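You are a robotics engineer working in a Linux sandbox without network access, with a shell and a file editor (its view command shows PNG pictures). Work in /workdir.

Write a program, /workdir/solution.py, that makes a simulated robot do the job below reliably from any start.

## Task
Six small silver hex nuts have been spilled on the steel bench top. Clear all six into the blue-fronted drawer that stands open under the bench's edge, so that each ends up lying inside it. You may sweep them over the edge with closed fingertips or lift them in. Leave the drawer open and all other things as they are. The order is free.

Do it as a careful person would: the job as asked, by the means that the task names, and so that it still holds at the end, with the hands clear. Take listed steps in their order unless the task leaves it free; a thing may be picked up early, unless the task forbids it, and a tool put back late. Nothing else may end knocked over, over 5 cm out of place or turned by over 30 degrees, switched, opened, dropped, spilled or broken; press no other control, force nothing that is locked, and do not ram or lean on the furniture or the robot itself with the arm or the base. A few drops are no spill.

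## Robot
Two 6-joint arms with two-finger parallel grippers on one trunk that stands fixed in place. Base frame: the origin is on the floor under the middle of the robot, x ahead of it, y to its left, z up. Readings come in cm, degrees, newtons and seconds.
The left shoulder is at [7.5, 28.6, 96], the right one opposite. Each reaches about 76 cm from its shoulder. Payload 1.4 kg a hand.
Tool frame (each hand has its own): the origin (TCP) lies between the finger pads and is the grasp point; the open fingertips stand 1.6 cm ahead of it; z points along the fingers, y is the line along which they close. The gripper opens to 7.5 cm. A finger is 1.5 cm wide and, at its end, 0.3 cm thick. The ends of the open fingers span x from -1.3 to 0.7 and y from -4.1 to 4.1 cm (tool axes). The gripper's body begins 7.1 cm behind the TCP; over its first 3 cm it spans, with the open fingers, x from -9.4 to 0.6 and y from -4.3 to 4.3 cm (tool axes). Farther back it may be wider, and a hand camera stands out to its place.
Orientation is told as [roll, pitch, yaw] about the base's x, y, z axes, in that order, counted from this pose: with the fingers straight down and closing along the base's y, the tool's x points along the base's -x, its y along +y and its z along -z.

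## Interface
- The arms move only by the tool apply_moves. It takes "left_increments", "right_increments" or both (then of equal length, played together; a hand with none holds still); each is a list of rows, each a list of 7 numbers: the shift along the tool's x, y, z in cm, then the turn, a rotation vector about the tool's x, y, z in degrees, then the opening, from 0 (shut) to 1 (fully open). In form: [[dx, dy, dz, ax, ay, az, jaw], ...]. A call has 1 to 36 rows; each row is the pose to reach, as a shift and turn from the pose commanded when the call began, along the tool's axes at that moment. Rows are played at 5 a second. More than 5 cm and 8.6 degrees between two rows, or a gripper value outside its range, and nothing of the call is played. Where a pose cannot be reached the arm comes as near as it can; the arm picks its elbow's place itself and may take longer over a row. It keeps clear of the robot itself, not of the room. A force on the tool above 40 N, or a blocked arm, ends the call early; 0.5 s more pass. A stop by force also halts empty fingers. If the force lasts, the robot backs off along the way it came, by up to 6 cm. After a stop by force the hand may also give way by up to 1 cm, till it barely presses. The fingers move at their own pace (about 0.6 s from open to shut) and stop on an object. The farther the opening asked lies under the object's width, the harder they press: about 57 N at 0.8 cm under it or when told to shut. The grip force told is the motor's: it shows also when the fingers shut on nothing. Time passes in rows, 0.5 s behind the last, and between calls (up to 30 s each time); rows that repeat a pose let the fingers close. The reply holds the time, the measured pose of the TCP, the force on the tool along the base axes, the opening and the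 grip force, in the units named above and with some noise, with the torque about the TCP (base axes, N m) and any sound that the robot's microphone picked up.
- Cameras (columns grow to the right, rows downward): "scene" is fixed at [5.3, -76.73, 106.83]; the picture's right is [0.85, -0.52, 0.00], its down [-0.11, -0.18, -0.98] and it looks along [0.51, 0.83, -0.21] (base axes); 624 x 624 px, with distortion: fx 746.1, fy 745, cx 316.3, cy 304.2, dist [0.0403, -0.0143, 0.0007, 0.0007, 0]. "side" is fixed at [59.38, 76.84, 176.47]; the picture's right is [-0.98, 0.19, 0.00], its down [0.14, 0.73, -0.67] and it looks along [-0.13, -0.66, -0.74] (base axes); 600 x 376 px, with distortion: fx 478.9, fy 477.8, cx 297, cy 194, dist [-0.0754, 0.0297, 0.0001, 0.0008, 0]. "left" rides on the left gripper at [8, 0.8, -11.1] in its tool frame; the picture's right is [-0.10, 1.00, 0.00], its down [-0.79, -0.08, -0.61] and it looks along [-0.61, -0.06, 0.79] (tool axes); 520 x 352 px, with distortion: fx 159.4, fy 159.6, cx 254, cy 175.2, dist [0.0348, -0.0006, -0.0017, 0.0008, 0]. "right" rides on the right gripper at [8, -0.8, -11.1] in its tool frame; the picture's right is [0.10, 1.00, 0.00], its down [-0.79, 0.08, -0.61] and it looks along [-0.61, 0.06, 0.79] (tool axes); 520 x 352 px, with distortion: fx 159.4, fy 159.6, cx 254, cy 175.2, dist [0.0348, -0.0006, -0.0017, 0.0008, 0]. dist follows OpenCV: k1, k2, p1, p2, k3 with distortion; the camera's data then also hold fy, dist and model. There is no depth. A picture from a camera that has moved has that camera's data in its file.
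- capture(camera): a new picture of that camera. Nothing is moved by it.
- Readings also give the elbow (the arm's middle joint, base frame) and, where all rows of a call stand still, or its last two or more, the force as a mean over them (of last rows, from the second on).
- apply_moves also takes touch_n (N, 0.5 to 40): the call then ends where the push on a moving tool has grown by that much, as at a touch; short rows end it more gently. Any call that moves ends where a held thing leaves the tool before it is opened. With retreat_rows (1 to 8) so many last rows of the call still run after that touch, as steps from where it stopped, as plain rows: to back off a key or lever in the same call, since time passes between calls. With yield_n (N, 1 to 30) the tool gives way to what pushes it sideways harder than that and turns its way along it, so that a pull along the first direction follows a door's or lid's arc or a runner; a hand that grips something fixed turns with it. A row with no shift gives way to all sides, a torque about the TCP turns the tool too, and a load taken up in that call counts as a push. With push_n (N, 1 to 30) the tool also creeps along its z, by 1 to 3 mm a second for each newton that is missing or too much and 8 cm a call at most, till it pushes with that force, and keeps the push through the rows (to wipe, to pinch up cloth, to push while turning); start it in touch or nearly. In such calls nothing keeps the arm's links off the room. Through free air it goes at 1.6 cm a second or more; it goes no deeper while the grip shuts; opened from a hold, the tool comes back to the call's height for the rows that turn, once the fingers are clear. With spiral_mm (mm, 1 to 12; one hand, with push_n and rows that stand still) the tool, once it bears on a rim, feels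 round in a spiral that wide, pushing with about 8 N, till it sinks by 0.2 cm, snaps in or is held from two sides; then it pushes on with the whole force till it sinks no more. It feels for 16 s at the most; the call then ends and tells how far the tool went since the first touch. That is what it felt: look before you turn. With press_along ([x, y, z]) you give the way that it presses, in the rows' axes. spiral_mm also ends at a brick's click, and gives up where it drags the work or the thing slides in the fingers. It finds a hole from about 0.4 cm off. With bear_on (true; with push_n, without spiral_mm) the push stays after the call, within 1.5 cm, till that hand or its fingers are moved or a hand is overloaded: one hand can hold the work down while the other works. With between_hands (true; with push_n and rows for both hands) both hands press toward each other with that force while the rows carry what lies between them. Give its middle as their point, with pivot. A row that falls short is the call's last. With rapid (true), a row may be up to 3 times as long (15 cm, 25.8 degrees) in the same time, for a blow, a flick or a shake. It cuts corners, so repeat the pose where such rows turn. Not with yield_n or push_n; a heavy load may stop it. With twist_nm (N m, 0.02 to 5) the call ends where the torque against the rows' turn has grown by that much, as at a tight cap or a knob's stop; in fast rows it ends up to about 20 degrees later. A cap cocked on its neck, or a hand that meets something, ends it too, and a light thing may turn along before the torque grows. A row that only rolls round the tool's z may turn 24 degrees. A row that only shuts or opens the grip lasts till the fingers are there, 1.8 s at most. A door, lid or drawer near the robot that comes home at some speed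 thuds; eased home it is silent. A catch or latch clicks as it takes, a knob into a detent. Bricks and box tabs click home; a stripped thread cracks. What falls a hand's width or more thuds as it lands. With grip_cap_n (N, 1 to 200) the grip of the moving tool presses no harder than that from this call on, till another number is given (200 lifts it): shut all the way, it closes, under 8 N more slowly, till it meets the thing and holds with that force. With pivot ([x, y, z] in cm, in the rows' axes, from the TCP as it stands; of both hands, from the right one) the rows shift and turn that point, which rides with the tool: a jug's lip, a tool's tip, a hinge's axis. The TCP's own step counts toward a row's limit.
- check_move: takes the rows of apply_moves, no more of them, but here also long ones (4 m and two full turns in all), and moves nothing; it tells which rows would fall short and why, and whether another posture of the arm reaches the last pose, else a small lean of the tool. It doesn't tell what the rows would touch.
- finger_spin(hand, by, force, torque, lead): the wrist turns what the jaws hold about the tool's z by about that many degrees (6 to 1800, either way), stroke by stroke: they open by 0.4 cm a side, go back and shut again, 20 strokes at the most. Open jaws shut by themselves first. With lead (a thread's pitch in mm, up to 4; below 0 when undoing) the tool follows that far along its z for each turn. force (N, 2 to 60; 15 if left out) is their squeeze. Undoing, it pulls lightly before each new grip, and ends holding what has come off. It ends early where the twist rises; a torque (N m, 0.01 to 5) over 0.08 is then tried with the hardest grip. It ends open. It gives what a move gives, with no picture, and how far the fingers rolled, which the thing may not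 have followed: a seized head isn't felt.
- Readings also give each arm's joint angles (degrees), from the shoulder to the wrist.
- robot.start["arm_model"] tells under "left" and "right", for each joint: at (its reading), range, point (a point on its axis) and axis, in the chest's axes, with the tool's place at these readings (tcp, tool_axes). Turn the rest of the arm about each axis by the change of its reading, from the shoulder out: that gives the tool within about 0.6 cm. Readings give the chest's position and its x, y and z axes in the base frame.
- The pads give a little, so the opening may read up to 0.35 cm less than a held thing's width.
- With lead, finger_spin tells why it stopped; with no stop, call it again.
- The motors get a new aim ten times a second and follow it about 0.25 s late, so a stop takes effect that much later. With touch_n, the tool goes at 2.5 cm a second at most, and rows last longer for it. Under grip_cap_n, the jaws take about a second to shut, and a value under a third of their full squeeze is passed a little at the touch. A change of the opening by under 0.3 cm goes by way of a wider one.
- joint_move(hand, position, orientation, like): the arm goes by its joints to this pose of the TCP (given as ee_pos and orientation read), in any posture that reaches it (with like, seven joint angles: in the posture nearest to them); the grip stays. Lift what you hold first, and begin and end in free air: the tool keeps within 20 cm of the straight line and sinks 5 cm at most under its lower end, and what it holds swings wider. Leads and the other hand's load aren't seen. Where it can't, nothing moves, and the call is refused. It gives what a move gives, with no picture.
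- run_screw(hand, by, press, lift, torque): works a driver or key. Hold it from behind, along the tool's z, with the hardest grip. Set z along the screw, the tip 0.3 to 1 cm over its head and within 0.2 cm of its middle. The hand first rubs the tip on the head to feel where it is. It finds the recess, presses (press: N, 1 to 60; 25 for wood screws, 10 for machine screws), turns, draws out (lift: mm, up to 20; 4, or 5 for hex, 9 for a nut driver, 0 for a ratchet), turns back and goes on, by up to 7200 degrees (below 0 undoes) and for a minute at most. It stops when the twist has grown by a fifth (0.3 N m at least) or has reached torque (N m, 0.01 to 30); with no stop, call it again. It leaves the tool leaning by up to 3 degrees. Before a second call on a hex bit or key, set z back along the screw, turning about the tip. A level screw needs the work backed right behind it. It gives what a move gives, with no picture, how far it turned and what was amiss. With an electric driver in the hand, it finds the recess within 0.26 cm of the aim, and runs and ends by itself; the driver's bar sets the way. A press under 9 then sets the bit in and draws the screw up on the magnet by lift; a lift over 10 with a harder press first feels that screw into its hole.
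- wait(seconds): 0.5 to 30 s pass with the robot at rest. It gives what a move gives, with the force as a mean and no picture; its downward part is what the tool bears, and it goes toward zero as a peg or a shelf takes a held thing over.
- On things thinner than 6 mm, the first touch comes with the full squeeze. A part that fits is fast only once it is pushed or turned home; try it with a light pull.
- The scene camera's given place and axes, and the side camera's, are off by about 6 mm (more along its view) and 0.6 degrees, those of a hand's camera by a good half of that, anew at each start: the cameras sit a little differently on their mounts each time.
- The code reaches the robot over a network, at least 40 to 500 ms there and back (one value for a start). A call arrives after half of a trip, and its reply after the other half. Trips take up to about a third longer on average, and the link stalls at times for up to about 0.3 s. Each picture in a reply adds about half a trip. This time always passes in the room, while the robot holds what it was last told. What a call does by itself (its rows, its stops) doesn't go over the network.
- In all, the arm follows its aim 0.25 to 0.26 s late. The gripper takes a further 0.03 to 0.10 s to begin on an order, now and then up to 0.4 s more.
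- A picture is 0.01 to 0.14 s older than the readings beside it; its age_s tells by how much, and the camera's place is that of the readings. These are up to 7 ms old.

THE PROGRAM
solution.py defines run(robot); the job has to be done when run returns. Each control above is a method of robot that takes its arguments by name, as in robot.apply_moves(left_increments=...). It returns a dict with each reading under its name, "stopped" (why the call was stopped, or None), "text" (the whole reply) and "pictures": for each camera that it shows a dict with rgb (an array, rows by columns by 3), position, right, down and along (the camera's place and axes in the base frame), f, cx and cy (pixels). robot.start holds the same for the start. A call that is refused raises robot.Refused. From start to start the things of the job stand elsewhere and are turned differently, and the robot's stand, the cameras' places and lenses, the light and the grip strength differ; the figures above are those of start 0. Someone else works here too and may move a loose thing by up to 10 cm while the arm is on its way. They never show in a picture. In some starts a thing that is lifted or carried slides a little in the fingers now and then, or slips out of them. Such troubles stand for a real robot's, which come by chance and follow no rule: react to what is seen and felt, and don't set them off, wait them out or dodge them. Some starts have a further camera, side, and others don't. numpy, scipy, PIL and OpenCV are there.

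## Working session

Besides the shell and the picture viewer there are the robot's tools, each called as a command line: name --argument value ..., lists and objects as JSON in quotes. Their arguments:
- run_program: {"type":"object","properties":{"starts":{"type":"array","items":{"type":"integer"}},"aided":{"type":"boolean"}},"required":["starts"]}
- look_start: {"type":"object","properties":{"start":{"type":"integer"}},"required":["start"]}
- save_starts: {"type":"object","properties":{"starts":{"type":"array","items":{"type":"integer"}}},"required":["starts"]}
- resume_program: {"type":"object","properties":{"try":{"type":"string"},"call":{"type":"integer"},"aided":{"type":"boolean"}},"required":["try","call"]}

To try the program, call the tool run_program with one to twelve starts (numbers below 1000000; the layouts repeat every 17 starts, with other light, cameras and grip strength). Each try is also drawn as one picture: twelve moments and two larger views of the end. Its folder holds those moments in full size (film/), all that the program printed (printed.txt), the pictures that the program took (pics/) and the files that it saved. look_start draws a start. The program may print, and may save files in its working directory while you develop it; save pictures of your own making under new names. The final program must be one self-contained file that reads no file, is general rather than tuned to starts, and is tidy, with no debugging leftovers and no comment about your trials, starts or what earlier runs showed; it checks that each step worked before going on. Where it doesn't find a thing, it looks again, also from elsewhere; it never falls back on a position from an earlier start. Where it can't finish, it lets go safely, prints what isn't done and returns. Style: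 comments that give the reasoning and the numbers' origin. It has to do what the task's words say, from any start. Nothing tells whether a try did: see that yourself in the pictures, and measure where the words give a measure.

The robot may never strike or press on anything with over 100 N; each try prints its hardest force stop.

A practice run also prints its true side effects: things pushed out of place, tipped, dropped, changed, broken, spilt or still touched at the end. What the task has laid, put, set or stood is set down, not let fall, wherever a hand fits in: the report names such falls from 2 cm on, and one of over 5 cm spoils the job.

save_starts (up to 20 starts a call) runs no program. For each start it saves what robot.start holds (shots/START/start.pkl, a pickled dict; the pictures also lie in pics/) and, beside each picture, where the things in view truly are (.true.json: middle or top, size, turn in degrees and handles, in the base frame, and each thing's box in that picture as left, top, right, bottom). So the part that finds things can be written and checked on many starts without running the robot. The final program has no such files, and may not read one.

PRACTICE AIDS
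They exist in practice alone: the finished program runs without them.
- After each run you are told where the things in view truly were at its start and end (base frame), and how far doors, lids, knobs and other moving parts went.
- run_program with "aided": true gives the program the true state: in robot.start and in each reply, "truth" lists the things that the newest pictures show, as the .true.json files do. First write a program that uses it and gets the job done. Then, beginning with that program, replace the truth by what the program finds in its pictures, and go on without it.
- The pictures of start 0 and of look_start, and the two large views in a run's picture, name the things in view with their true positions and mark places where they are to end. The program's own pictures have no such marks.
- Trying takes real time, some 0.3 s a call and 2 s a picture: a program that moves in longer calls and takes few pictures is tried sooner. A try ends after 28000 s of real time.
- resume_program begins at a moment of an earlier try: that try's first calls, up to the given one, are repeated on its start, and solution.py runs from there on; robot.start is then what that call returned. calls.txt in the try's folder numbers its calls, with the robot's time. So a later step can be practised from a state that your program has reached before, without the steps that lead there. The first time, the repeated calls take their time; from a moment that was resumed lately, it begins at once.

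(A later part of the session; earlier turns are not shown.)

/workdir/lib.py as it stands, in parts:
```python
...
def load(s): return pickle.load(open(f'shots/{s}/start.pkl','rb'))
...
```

View /workdir/v/a.png

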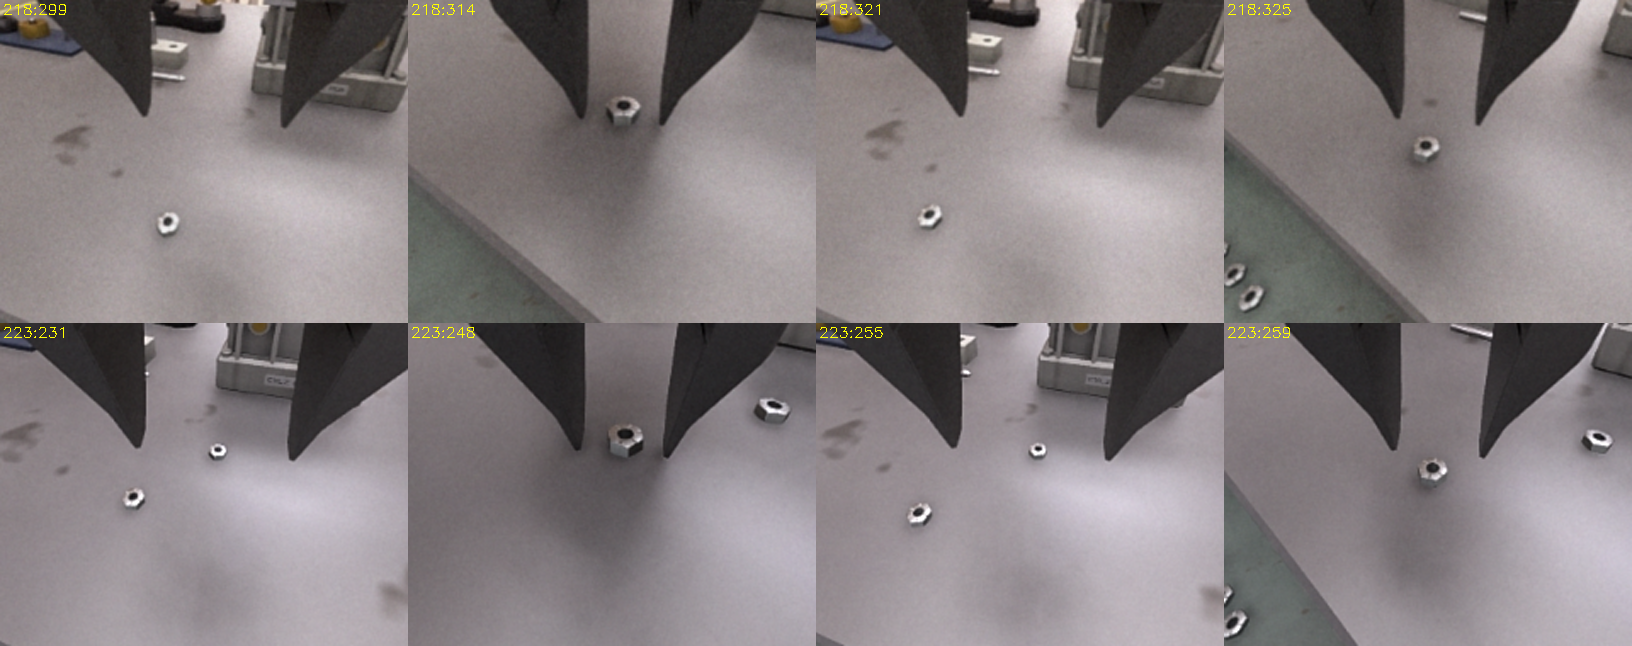

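run_program --starts '[225,226,227,228,229,230,231,232,233,234,235,236]'

```text
start 225: the program ran to its end; ended at 417 s after 294 calls; force stops 0; side effects: none; picture: runs/027_start225/film.png
truly, at the start (base frame, cm): nut middle [56.8, -0.2, 82.4], turned 157.0 degrees; nut middle [61.0, -19.6, 82.4], turned -71.0 degrees; nut middle [37.9, 3.7, 82.4], turned -63.0 degrees; nut middle [54.0, -7.7, 82.4], turned 28.0 degrees; nut middle [47.7, 16.5, 82.4], turned 12.0 degrees; nut middle [50.3, 10.7, 82.4], turned 152.0 degrees; left bench drawer middle [35.6, 0.0, 70.0], slid to 16.0 (shut 0.0, open 38.0); flat screwdriver middle [39.0, 12.0, 67.9], turned -93.0 degrees; tape measure middle [33.0, -14.0, 69.7], turned -70.0 degrees; locating pin middle [65.4, 2.5, 82.6], turned -176.0 degrees; locating pin middle [71.0, 14.1, 86.8], turned -90.0 degrees; locating pin middle [71.0, 10.4, 86.8], turned -90.0 degrees; locating pin middle [71.0, 6.6, 86.8], turned -90.0 degrees; pin block middle [71.0, 8.5, 83.7], turned -90.0 degrees
truly, at the end (base frame, cm): nut middle [30.6, 2.7, 66.8], turned 92.0 degrees; nut middle [30.7, -3.8, 66.8], turned 28.0 degrees; nut middle [30.5, 12.3, 66.8], turned -110.0 degrees; nut middle [30.6, -6.9, 66.8], turned 89.0 degrees; nut middle [30.6, 5.6, 66.8], turned -57.0 degrees; nut middle [30.6, 9.1, 66.8], turned 90.0 degrees; tape measure middle [33.0, -14.0, 69.7], turned -70.0 degrees; flat screwdriver middle [39.0, 12.0, 67.9], turned -93.0 degrees
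truly, parts that move: left bench drawer slides from 0 (shut) to 380 (open) mm: 160 at the start, 159.9 to 160.1 on the way, 160.1 at the end
left hand: no nut lies where one was seen
Done: 6 nuts were set down in the drawer, and 6 are seen in it.

start 226: the program ran to its end; ended at 390 s after 290 calls; force stops 0; side effects: none; picture: runs/027_start226/film.png
truly, at the start (base frame, cm): nut middle [51.6, -24.0, 82.4], turned -95.0 degrees; nut middle [53.3, -10.3, 82.4], turned 75.0 degrees; nut middle [42.1, 2.2, 82.4], turned 27.0 degrees; nut middle [60.1, 7.3, 82.4], turned -117.0 degrees; nut middle [48.0, 6.8, 82.4], turned 1.0 degrees; nut middle [53.6, 13.3, 82.4], turned -159.0 degrees; flat screwdriver middle [44.0, 7.0, 67.9], turned -93.0 degrees; left bench drawer middle [40.6, -5.0, 70.0], slid to 16.0 (shut 0.0, open 38.0); tape measure middle [38.0, -19.0, 69.7], turned -70.0 degrees
truly, at the end (base frame, cm): nut middle [35.5, -11.4, 66.8], turned -17.0 degrees; nut middle [35.6, -7.9, 66.8], turned 149.0 degrees; nut middle [35.4, 6.6, 66.8], turned -30.0 degrees; nut middle [35.4, -2.2, 66.8], turned 176.0 degrees; nut middle [35.4, 3.6, 66.8], turned -61.0 degrees; nut middle [35.5, 0.2, 66.8], turned 131.0 degrees; tape measure middle [37.9, -19.0, 69.7], turned -70.0 degrees; socket middle [49.0, -17.0, 67.8], turned -90.0 degrees; left bench drawer middle [40.5, -5.0, 70.0], slid to 16.04 (shut 0.0, open 38.0); flat screwdriver middle [44.0, 7.0, 67.9], turned -93.0 degrees
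truly, parts that move: left bench drawer slides from 0 (shut) to 380 (open) mm: 160 at the start, 160 to 160.4 on the way, 160.4 at the end
Done: 6 nuts were set down in the drawer, and 6 are seen in it.

start 227: the program ran to its end; ended at 509 s after 320 calls; force stops 0; side effects: none; picture: runs/027_start227/film.png
truly, at the start (base frame, cm): nut middle [54.0, -15.4, 82.4], turned 50.0 degrees; nut middle [56.3, -6.3, 82.4], turned 141.0 degrees; nut middle [53.9, 4.1, 82.4], turned -106.0 degrees; nut middle [57.1, -2.5, 82.4], turned -32.0 degrees; nut middle [53.0, 8.7, 82.4], turned -47.0 degrees; nut middle [54.8, 14.9, 82.4], turned -112.0 degrees; flat screwdriver middle [39.0, 12.0, 67.9], turned -93.0 degrees; left bench drawer middle [35.6, 0.0, 70.0], slid to 16.0 (shut 0.0, open 38.0); locating pin middle [65.4, 2.5, 82.6], turned -176.0 degrees; tape measure middle [33.0, -14.0, 69.7], turned -70.0 degrees; locating pin middle [71.0, 14.1, 86.8], turned -90.0 degrees; locating pin middle [71.0, 10.4, 86.8], turned -90.0 degrees; locating pin middle [71.0, 6.6, 86.8], turned -90.0 degrees; pin block middle [71.0, 8.5, 83.7], turned -90.0 degrees
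truly, at the end (base frame, cm): nut middle [30.3, -6.1, 66.8], turned 125.0 degrees; nut middle [30.4, -3.0, 66.8], turned -151.0 degrees; nut middle [30.5, 8.8, 66.8], turned -165.0 degrees; nut middle [30.7, 2.5, 66.8], turned -123.0 degrees; nut middle [30.6, 12.2, 66.8], turned -112.0 degrees; nut middle [30.5, 5.5, 66.8], turned 172.0 degrees; tape measure middle [33.0, -14.0, 69.7], turned -70.0 degrees; flat screwdriver middle [39.0, 12.0, 67.9], turned -93.0 degrees
truly, parts that move: left bench drawer slides from 0 (shut) to 380 (open) mm: 160 at the start, 160 to 160.1 on the way, 160.1 at the end
left hand: stopped in row 8 (left hand): the held thing left the tool; the commanded pose is now the measured one
Done: 6 nuts were set down in the drawer, and 6 are seen in it.

start 228: the program ran to its end; ended at 437 s after 310 calls; force stops 0; side effects: none; picture: runs/027_start228/film.png
truly, at the start (base frame, cm): nut middle [48.4, 0.1, 82.4], turned 171.0 degrees; nut middle [48.3, -13.4, 82.4], turned 17.0 degrees; nut middle [56.5, -3.8, 82.4], turned 174.0 degrees; nut middle [41.6, -11.0, 82.4], turned -74.0 degrees; nut middle [50.7, -9.3, 82.4], turned 39.0 degrees; nut middle [49.7, 7.7, 82.4], turned -120.0 degrees; tape measure middle [33.0, -19.0, 69.7], turned -70.0 degrees; left bench drawer middle [35.6, -5.0, 70.0], slid to 16.0 (shut 0.0, open 38.0); flat screwdriver middle [39.0, 7.0, 67.9], turned -93.0 degrees; locating pin middle [65.4, -2.5, 82.6], turned -176.0 degrees
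truly, at the end (base frame, cm): nut middle [30.4, 7.6, 66.8], turned 116.0 degrees; nut middle [30.5, -8.1, 66.8], turned 90.0 degrees; nut middle [30.5, -2.0, 66.8], turned -125.0 degrees; nut middle [30.5, -11.4, 66.8], turned -14.0 degrees; nut middle [30.5, -4.8, 66.8], turned 90.0 degrees; nut middle [30.6, 4.2, 66.8], turned 177.0 degrees; tape measure middle [32.9, -19.0, 69.7], turned -70.0 degrees; left bench drawer middle [35.5, -5.0, 70.0], slid to 16.03 (shut 0.0, open 38.0); flat screwdriver middle [39.0, 7.0, 67.9], turned -93.0 degrees
truly, parts that move: left bench drawer slides from 0 (shut) to 380 (open) mm: 160 at the start, 159.9 to 160.3 on the way, 160.3 at the end
Done: 6 nuts were set down in the drawer, and 6 are seen in it.

start 229: the program ran to its end; ended at 384 s after 286 calls; force stops 0; side effects: none; picture: runs/027_start229/film.png
truly, at the start (base frame, cm): nut middle [39.6, 7.0, 82.4], turned 18.0 degrees; nut middle [60.7, -12.0, 82.4], turned 100.0 degrees; nut middle [57.2, 6.0, 82.4], turned -5.0 degrees; nut middle [52.3, 13.5, 82.4], turned -179.0 degrees; nut middle [42.4, 24.7, 82.4], turned 99.0 degrees; nut middle [53.4, 1.1, 82.4], turned 58.0 degrees; tape measure middle [33.0, -9.0, 69.7], turned -70.0 degrees; flat screwdriver middle [39.0, 17.0, 67.9], turned -93.0 degrees; left bench drawer middle [35.6, 5.0, 70.0], slid to 16.0 (shut 0.0, open 38.0); locating pin middle [65.4, 7.5, 82.6], turned -176.0 degrees; locating pin middle [71.0, 19.1, 86.8], turned -90.0 degrees; locating pin middle [71.0, 15.4, 86.8], turned -90.0 degrees; locating pin middle [71.0, 11.6, 86.8], turned -90.0 degrees; pin block middle [71.0, 13.5, 83.7], turned -90.0 degrees; engine block middle [73.0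, -16.0, 89.0], turned -86.0 degrees; 50 mm flat hem roller middle [71.0, 37.3, 84.5], turned -90.0 degrees
truly, at the end (base frame, cm): nut middle [30.3, 16.8, 66.8], turned -31.0 degrees; nut middle [30.3, -2.3, 66.8], turned 166.0 degrees; nut middle [30.4, 4.1, 66.8], turned -71.0 degrees; nut middle [30.5, 10.5, 66.8], turned 108.0 degrees; nut middle [30.5, 13.4, 66.8], turned 30.0 degrees; nut middle [30.4, 7.8, 66.8], turned 1.0 degrees; flat screwdriver middle [39.0, 17.0, 67.9], turned -93.0 degrees; tape measure middle [33.0, -9.0, 69.7], turned -70.0 degrees; left bench drawer middle [35.5, 5.0, 70.0], slid to 16.01 (shut 0.0, open 38.0)
truly, parts that move: left bench drawer slides from 0 (shut) to 380 (open) mm: 160 at the start, 159.9 to 160.2 on the way, 160.1 at the end
Done: 6 nuts were set down in the drawer, and 6 are seen in it.

start 230: the program ran to its end; ended at 496 s after 328 calls; force stops 0; side effects: none; picture: runs/027_start230/film.png
truly, at the start (base frame, cm): nut middle [43.5, 0.2, 82.4], turned -82.0 degrees; nut middle [57.5, -18.4, 82.4], turned 123.0 degrees; nut middle [50.6, -0.8, 82.4], turned -126.0 degrees; nut middle [57.2, -8.3, 82.4], turned -113.0 degrees; nut middle [49.8, 21.4, 82.4], turned 19.0 degrees; nut middle [49.1, 6.8, 82.4], turned -118.0 degrees; tape measure middle [33.0, -14.0, 69.7], turned -70.0 degrees; flat screwdriver middle [39.0, 12.0, 67.9], turned -93.0 degrees; left bench drawer middle [35.6, 0.0, 70.0], slid to 16.0 (shut 0.0, open 38.0); locating pin middle [65.4, 2.5, 82.6], turned -176.0 degrees; locating pin middle [71.0, 14.1, 86.8], turned -90.0 degrees; locating pin middle [71.0, 10.4, 86.8], turned -90.0 degrees; locating pin middle [71.0, 6.6, 86.8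], turned -90.0 degrees; pin block middle [71.0, 8.5, 83.7], turned -90.0 degrees; engine block middle [73.0, -21.0, 89.0], turned -86.0 degrees
truly, at the end (base frame, cm): nut middle [30.5, 12.2, 66.8], turned -149.0 degrees; nut middle [30.7, -3.4, 66.8], turned -151.0 degrees; nut middle [30.6, 2.6, 66.8], turned 180.0 degrees; nut middle [30.7, -6.2, 66.8], turned -31.0 degrees; nut middle [30.5, 5.6, 66.8], turned -61.0 degrees; nut middle [30.5, 9.2, 66.8], turned -180.0 degrees; tape measure middle [33.0, -14.0, 69.7], turned -70.0 degrees; flat screwdriver middle [39.0, 12.0, 67.9], turned -93.0 degrees
truly, parts that move: left bench drawer slides from 0 (shut) to 380 (open) mm: 160 at the start, 159.9 to 160.2 on the way, 160.2 at the end
Done: 6 nuts were set down in the drawer, and 6 are seen in it.

start 231: the program ran to its end; ended at 434 s after 329 calls; force stops 0; side effects: none; picture: runs/027_start231/film.png
truly, at the start (base frame, cm): nut middle [44.8, 5.3, 82.4], turned -158.0 degrees; left bench drawer top [45.0, 5.0, 66.4], turned -90.0 degrees; nut middle [53.6, 0.3, 82.4], turned -18.0 degrees; nut middle [49.6, 10.0, 82.4], turned -60.0 degrees; nut middle [49.1, 15.7, 82.4], turned -156.0 degrees; nut middle [39.4, 19.1, 82.4], turned 121.0 degrees; nut middle [53.6, 19.6, 82.4], turned 19.0 degrees; tape measure middle [33.0, -9.0, 69.7], turned -70.0 degrees; left bench drawer middle [35.6, 5.0, 70.0], slid to 16.0 (shut 0.0, open 38.0); flat screwdriver middle [39.0, 17.0, 67.9], turned -93.0 degrees; socket middle [44.0, -7.0, 67.8], turned -90.0 degrees; pliers middle [47.3, 16.8, 67.2], turned -85.0 degrees; torch middle [54.0, -8.0, 68.6], turned -80.0 degrees; locating pin middle [65.4, 7.5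, 82.6], turned -176.0 degrees; locating pin middle [71.0, 19.1, 86.8], turned -90.0 degrees; locating pin middle [71.0, 15.4, 86.8], turned -90.0 degrees
truly, at the end (base frame, cm): nut middle [30.3, 13.5, 66.8], turned 149.0 degrees; left bench drawer top [45.0, 5.0, 66.4], turned -90.0 degrees; nut middle [30.3, 3.4, 66.8], turned -89.0 degrees; nut middle [30.3, 7.0, 66.8], turned -129.0 degrees; nut middle [30.2, 10.3, 66.8], turned 132.0 degrees; nut middle [30.3, 17.2, 66.8], turned 45.0 degrees; nut middle [30.3, -0.1, 66.8], turned -59.0 degrees; flat screwdriver middle [39.0, 17.0, 67.9], turned -93.0 degrees; tape measure middle [33.0, -9.0, 69.7], turned -70.0 degrees; pliers middle [47.2, 16.8, 67.2], turned -85.0 degrees; left bench drawer middle [35.5, 5.0, 70.0], slid to 16.01 (shut 0.0, open 38.0); socket middle [44.0, -7.0, 67.8], turned -90.0 degrees
truly, parts that move: left bench drawer slides from 0 (shut) to 380 (open) mm: 160 at the start, 160 to 160.1 on the way, 160.1 at the end
Done: 6 nuts were set down in the drawer, and 6 are seen in it.

start 232: the program ran to its end; ended at 483 s after 355 calls; force stops 0; side effects: none; picture: runs/027_start232/film.png
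truly, at the start (base frame, cm): nut middle [37.7, -4.4, 82.4], turned -28.0 degrees; nut middle [59.0, -8.5, 82.4], turned -16.0 degrees; nut middle [41.9, -9.3, 82.4], turned -48.0 degrees; nut middle [58.0, 9.4, 82.4], turned 34.0 degrees; nut middle [57.1, 3.9, 82.4], turned 120.0 degrees; nut middle [49.1, 14.2, 82.4], turned -137.0 degrees; left bench drawer middle [35.6, 0.0, 70.0], slid to 16.0 (shut 0.0, open 38.0); flat screwdriver middle [39.0, 12.0, 67.9], turned -93.0 degrees; tape measure middle [33.0, -14.0, 69.7], turned -70.0 degrees; locating pin middle [65.4, 2.5, 82.6], turned -176.0 degrees
truly, at the end (base frame, cm): nut middle [30.6, -6.7, 66.8], turned 30.0 degrees; nut middle [30.6, -0.4, 66.8], turned 50.0 degrees; nut middle [30.6, -3.4, 66.8], turned 39.0 degrees; nut middle [30.8, 5.6, 66.8], turned -29.0 degrees; nut middle [30.6, 9.1, 66.8], turned 67.0 degrees; nut middle [30.5, 12.1, 66.8], turned 150.0 degrees; tape measure middle [33.0, -14.0, 69.7], turned -70.0 degrees; flat screwdriver middle [39.0, 12.0, 67.9], turned -93.0 degrees
truly, parts that move: left bench drawer slides from 0 (shut) to 380 (open) mm: 160 at the start, 159.8 to 160.1 on the way, 160.1 at the end
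left hand: the fingers did not shut on a nut
Done: 6 nuts were set down in the drawer, and 6 are seen in it.

start 233: the program ran to its end; ended at 458 s after 285 calls; force stops 0; side effects: none; picture: runs/027_start233/film.png
truly, at the start (base frame, cm): nut middle [48.2, -4.1, 82.4], turned 133.0 degrees; left bench drawer top [45.0, 0.0, 66.4], turned -90.0 degrees; nut middle [59.4, -7.7, 82.4], turned 88.0 degrees; nut middle [42.8, -6.2, 82.4], turned -153.0 degrees; nut middle [50.0, -14.5, 82.4], turned -23.0 degrees; nut middle [52.7, 9.6, 82.4], turned -27.0 degrees; nut middle [38.8, 7.2, 82.4], turned 103.0 degrees; tape measure middle [33.0, -14.0, 69.7], turned -70.0 degrees; left bench drawer middle [35.6, 0.0, 70.0], slid to 16.0 (shut 0.0, open 38.0); socket middle [44.0, -12.0, 67.8], turned -90.0 degrees; flat screwdriver middle [39.0, 12.0, 67.9], turned -93.0 degrees; pliers middle [47.2, 11.8, 67.2], turned -85.0 degrees; torch middle [54.0, -13.0, 68.6], turned -80.0 degrees; locating pin middle [65.4, 2.5, 82.6], turned -176.0 degrees
truly, at the end (base frame, cm): nut middle [30.6, -3.2, 66.8], turned -166.0 degrees; left bench drawer top [45.0, 0.0, 66.4], turned -90.0 degrees; nut middle [30.5, 3.3, 66.8], turned 148.0 degrees; nut middle [30.6, -6.5, 66.8], turned -90.0 degrees; nut middle [30.6, 0.2, 66.8], turned 45.0 degrees; nut middle [30.6, 8.6, 66.8], turned -90.0 degrees; nut middle [30.5, 11.6, 66.8], turned 30.0 degrees; tape measure middle [33.0, -14.0, 69.7], turned -70.0 degrees; flat screwdriver middle [39.0, 12.0, 67.9], turned -93.0 degrees; socket middle [44.0, -12.0, 67.8], turned -90.0 degrees; pliers middle [47.2, 11.8, 67.2], turned -85.0 degrees
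truly, parts that move: left bench drawer slides from 0 (shut) to 380 (open) mm: 160 at the start, 159.9 to 160.2 on the way, 160.2 at the end
Done: 6 nuts were set down in the drawer, and 6 are seen in it.

start 234: the program ran to its end; ended at 407 s after 309 calls; force stops 0; side effects: none; picture: runs/027_start234/film.png
truly, at the start (base frame, cm): nut middle [41.3, -15.4, 82.4], turned -69.0 degrees; nut middle [54.4, -5.2, 82.4], turned -38.0 degrees; nut middle [47.9, 2.2, 82.4], turned 71.0 degrees; nut middle [57.5, 13.7, 82.4], turned 115.0 degrees; nut middle [42.7, 21.2, 82.4], turned 67.0 degrees; nut middle [42.6, 16.7, 82.4], turned 117.0 degrees; tape measure middle [33.0, -14.0, 69.7], turned -70.0 degrees; left bench drawer middle [35.6, 0.0, 70.0], slid to 16.0 (shut 0.0, open 38.0); flat screwdriver middle [39.0, 12.0, 67.9], turned -93.0 degrees; locating pin middle [65.4, 2.5, 82.6], turned -176.0 degrees; locating pin middle [71.0, 10.4, 86.8], turned -90.0 degrees; 50 mm flat hem roller middle [71.0, 32.3, 84.5], turned -90.0 degrees; locating pin middle [71.0, 6.6, 86.8], turned -90.0 degrees; pin block middle [71.0, 8.5, 83.7], turned -90.0 degrees; roller rack middle [71.0, 36.0, 84.3], turned -90.0 degrees; engine block middle [73.0, -21.0, 89.0], turned -86.0 degrees
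truly, at the end (base frame, cm): nut middle [30.5, -6.5, 66.8], turned -3.0 degrees; nut middle [30.6, -3.3, 66.8], turned 29.0 degrees; nut middle [30.6, 5.9, 66.8], turned 29.0 degrees; nut middle [30.7, 2.7, 66.8], turned 38.0 degrees; nut middle [30.5, 12.3, 66.8], turned -14.0 degrees; nut middle [30.6, 9.0, 66.8], turned 55.0 degrees; tape measure middle [33.0, -14.0, 69.7], turned -70.0 degrees; flat screwdriver middle [39.0, 12.0, 67.9], turned -93.0 degrees
truly, parts that move: left bench drawer slides from 0 (shut) to 380 (open) mm: 160 at the start, 159.9 to 160.1 on the way, 160.1 at the end
Done: 6 nuts were set down in the drawer, and 6 are seen in it.

start 235: the program ran to its end; ended at 489 s after 313 calls; force stops 0; side effects: none; picture: runs/027_start235/film.png
truly, at the start (base frame, cm): nut middle [46.5, -20.8, 82.4], turned -11.0 degrees; nut middle [47.6, -14.6, 82.4], turned -123.0 degrees; nut middle [47.9, -0.2, 82.4], turned -29.0 degrees; nut middle [48.5, -9.2, 82.4], turned -119.0 degrees; nut middle [59.4, 17.0, 82.4], turned 163.0 degrees; nut middle [48.4, 8.2, 82.4], turned 175.0 degrees; left bench drawer middle [40.6, 0.0, 70.0], slid to 16.0 (shut 0.0, open 38.0); flat screwdriver middle [44.0, 12.0, 67.9], turned -93.0 degrees; tape measure middle [38.0, -14.0, 69.7], turned -70.0 degrees
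truly, at the end (base frame, cm): nut middle [35.6, -6.1, 66.8], turned 67.0 degrees; nut middle [35.2, -3.1, 66.8], turned -52.0 degrees; nut middle [35.4, 11.5, 66.8], turned -89.0 degrees; nut middle [35.4, 0.4, 66.8], turned -55.0 degrees; nut middle [35.5, 5.3, 66.8], turned 92.0 degrees; nut middle [35.4, 8.4, 66.8], turned 110.0 degrees; tape measure middle [37.9, -14.0, 69.7], turned -70.0 degrees; flat screwdriver middle [44.0, 12.0, 67.9], turned -93.0 degrees; socket middle [49.0, -12.0, 67.8], turned -90.0 degrees
truly, parts that move: left bench drawer slides from 0 (shut) to 380 (open) mm: 160 at the start, 159.9 to 160.2 on the way, 160.2 at the end
Done: 6 nuts were set down in the drawer, and 6 are seen in it.

start 236: the program ran to its end; ended at 523 s after 342 calls; force stops 0; side effects: none; picture: runs/027_start236/film.png
truly, at the start (base frame, cm): nut middle [49.6, -4.2, 82.4], turned -179.0 degrees; nut middle [54.8, -7.5, 82.4], turned -112.0 degrees; nut middle [38.9, -4.7, 82.4], turned 126.0 degrees; nut middle [49.2, -12.2, 82.4], turned -20.0 degrees; nut middle [39.7, 10.4, 82.4], turned 31.0 degrees; nut middle [55.7, 14.3, 82.4], turned -151.0 degrees; tape measure middle [33.0, -14.0, 69.7], turned -70.0 degrees; flat screwdriver middle [39.0, 12.0, 67.9], turned -93.0 degrees; left bench drawer middle [35.6, 0.0, 70.0], slid to 16.0 (shut 0.0, open 38.0); locating pin middle [65.4, 2.5, 82.6], turned -176.0 degrees; locating pin middle [71.0, 14.1, 86.8], turned -90.0 degrees; locating pin middle [71.0, 10.4, 86.8], turned -90.0 degrees; locating pin middle [71.0, 6.6, 86.8], turned -90.0 degrees; pin block middle [71.0, 8.5, 83.7], turned -90.0 degrees
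truly, at the end (base frame, cm): nut middle [30.4, 0.2, 66.8], turned -119.0 degrees; nut middle [30.6, 3.8, 66.8], turned -42.0 degrees; nut middle [30.5, -6.4, 66.8], turned 178.0 degrees; nut middle [30.5, -3.0, 66.8], turned 46.0 degrees; nut middle [30.5, 12.5, 66.8], turned -30.0 degrees; nut middle [30.5, 9.2, 66.8], turned 150.0 degrees; tape measure middle [33.0, -14.0, 69.7], turned -70.0 degrees; flat screwdriver middle [39.0, 12.0, 67.9], turned -93.0 degrees
truly, parts that move: left bench drawer slides from 0 (shut) to 380 (open) mm: 160 at the start, 159.9 to 160.2 on the way, 160.2 at the end
Done: 6 nuts were set down in the drawer, and 6 are seen in it.
```

```bash
cd /workdir && cmp solution.py runs/027_start236/solution.py && cmp solution.py runs/026_start213/solution.py && echo same; python3 - <<'EOF'
import json,glob,cv2,numpy as np
fs=sorted(glob.glob('runs/027_start227/pics/*_left.json'))
P=[(f,json.load(open(f))['position']) for f in fs]
for f,p in P: print(f.split('/')[-1][:3],[round(x,1) for x in p],end=' | ')
# a low look that is followed directly by a survey look marks the slip
k=[i for i in range(1,len(P)-1) if 90.5<P[i][1][2]<93.5 and P[i+1][1][2]>101]
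print('\n',k)
i=k[0]
j=max(n for n in range(i) if P[n][1][2]>101)
r=[]
for n in (j,i,i+1,i+3):
    im=cv2.imread(P[n][0][:-5]+'.png')
    im=cv2.resize(im[40:230,140:380],None,fx=1.7,fy=1.7,interpolation=cv2.INTER_CUBIC)[::-1,::-1].copy()
    cv2.putText(im,P[n][0].split('/')[-1][:3],(2,14),0,.5,(0,255,255),1); r.append(im)
cv2.imwrite('v/a.png',np.hstack(r))
EOF
```

```text
same
000 [21.7, 16.0, 109.4] | 005 [18.5, 5.0, 110.1] | 007 [19.2, 5.7, 98.7] | 010 [29.3, 14.0, 101.1] | 012 [26.0, 4.6, 97.2] | 015 [33.8, 17.1, 103.2] | 017 [43.0, 17.0, 98.5] | 019 [42.2, 16.0, 95.4] | 032 [43.1, 15.0, 91.0] | 040 [29.5, 22.2, 87.7] | 064 [33.6, 17.1, 103.8] | 067 [43.0, 16.9, 98.5] | 069 [42.7, 12.7, 95.2] | 083 [43.8, 11.4, 90.2] | 090 [29.6, 18.7, 87.7] | 114 [33.5, 17.0, 103.8] | 116 [43.0, 16.7, 98.5] | 118 [43.2, 20.4, 96.1] | 131 [44.3, 20.4, 91.3] | 138 [29.6, 15.4, 87.8] | 160 [33.5, 16.9, 104.0] | 162 [43.0, 16.7, 98.4] | 164 [48.8, 12.0, 93.8] | 167 [49.8, 10.9, 93.7] | 169 [51.0, 9.3, 87.7] | 182 [49.5, 10.3, 88.0] | 199 [33.9, 17.1, 103.1] | 201 [43.3, 16.8, 98.5] | 203 [42.7, 8.5, 94.4] | 215 [44.0, 6.5, 89.1] | 222 [29.8, 12.1, 87.9] | 243 [33.7, 17.1, 103.8] | 245 [43.1, 16.8, 98.5] | 247 [26.5, 4.2, 96.5] | 
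 []Traceback (most recent call last):
  File "<stdin>", line 8, in <module>
IndexError: list index out of range
```

View /workdir/v/a.png

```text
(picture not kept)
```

View /workdir/runs/027_start236/film.png

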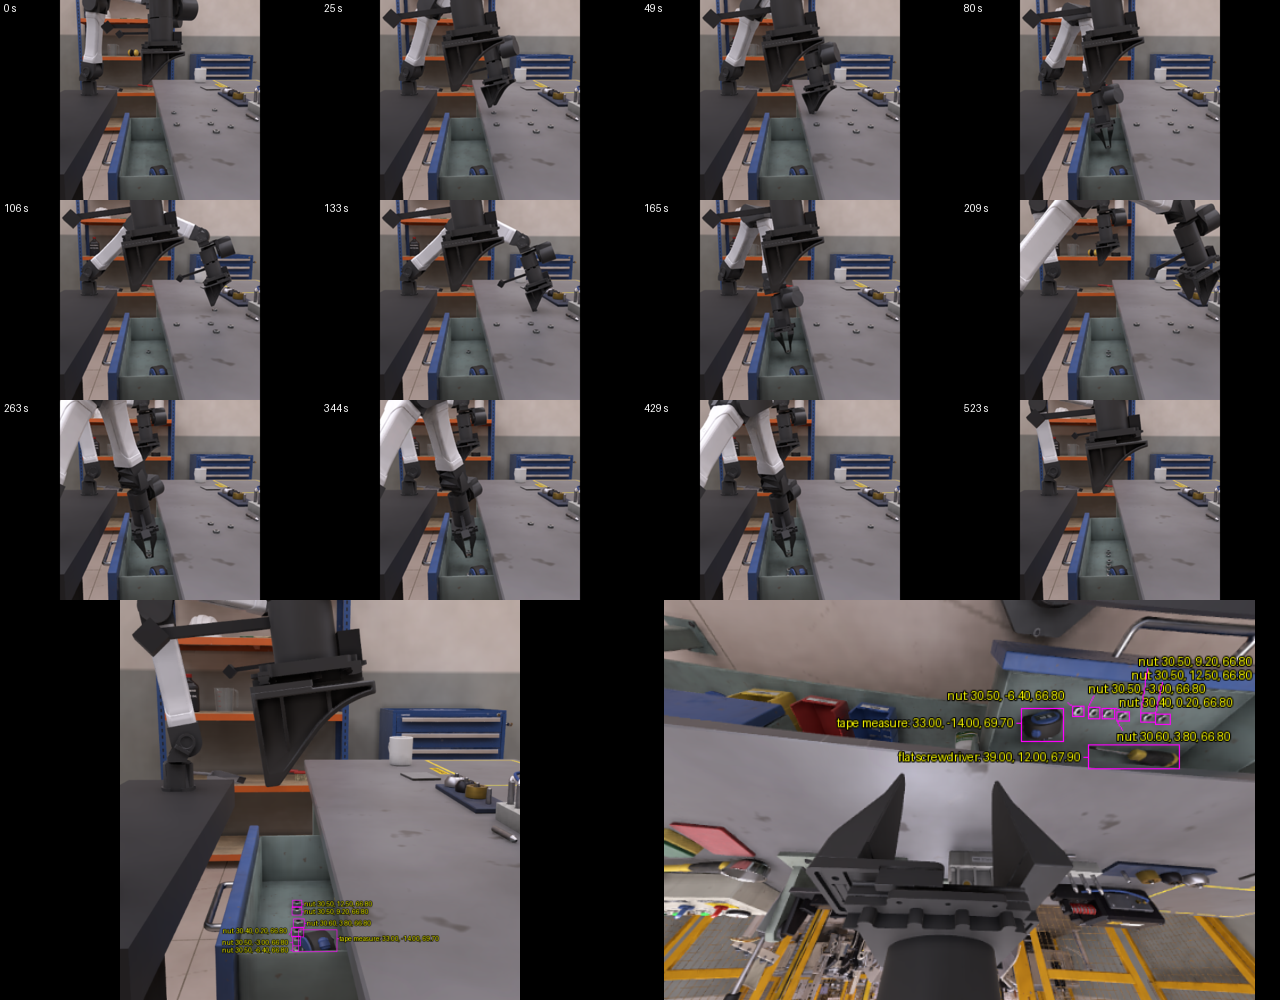

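```bash
cd /workdir && python3 - <<'EOF'
import cv2,numpy as np
r=[]
for n in (162,167,182,201):
    im=cv2.imread(f'runs/027_start227/pics/{n:03d}_left.png')
    im=cv2.resize(im[40:230,140:380],None,fx=1.7,fy=1.7,interpolation=cv2.INTER_CUBIC)[::-1,::-1].copy()
    cv2.putText(im,f'227:{n}',(2,14),0,.5,(0,255,255),1); r.append(im)
cv2.imwrite('v/b227.png',np.hstack(r))
EOF
```

```text
(no output)
```

View /workdir/v/b227.png

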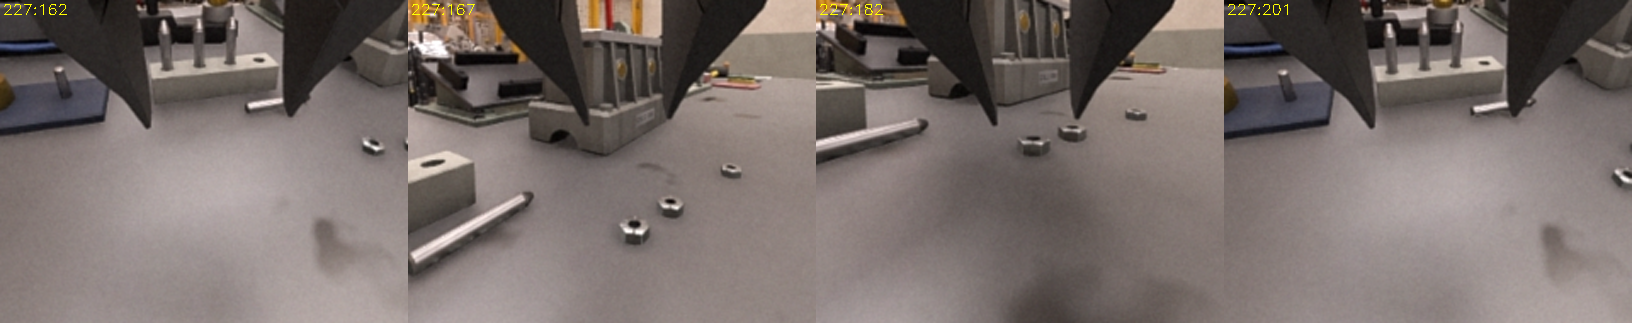

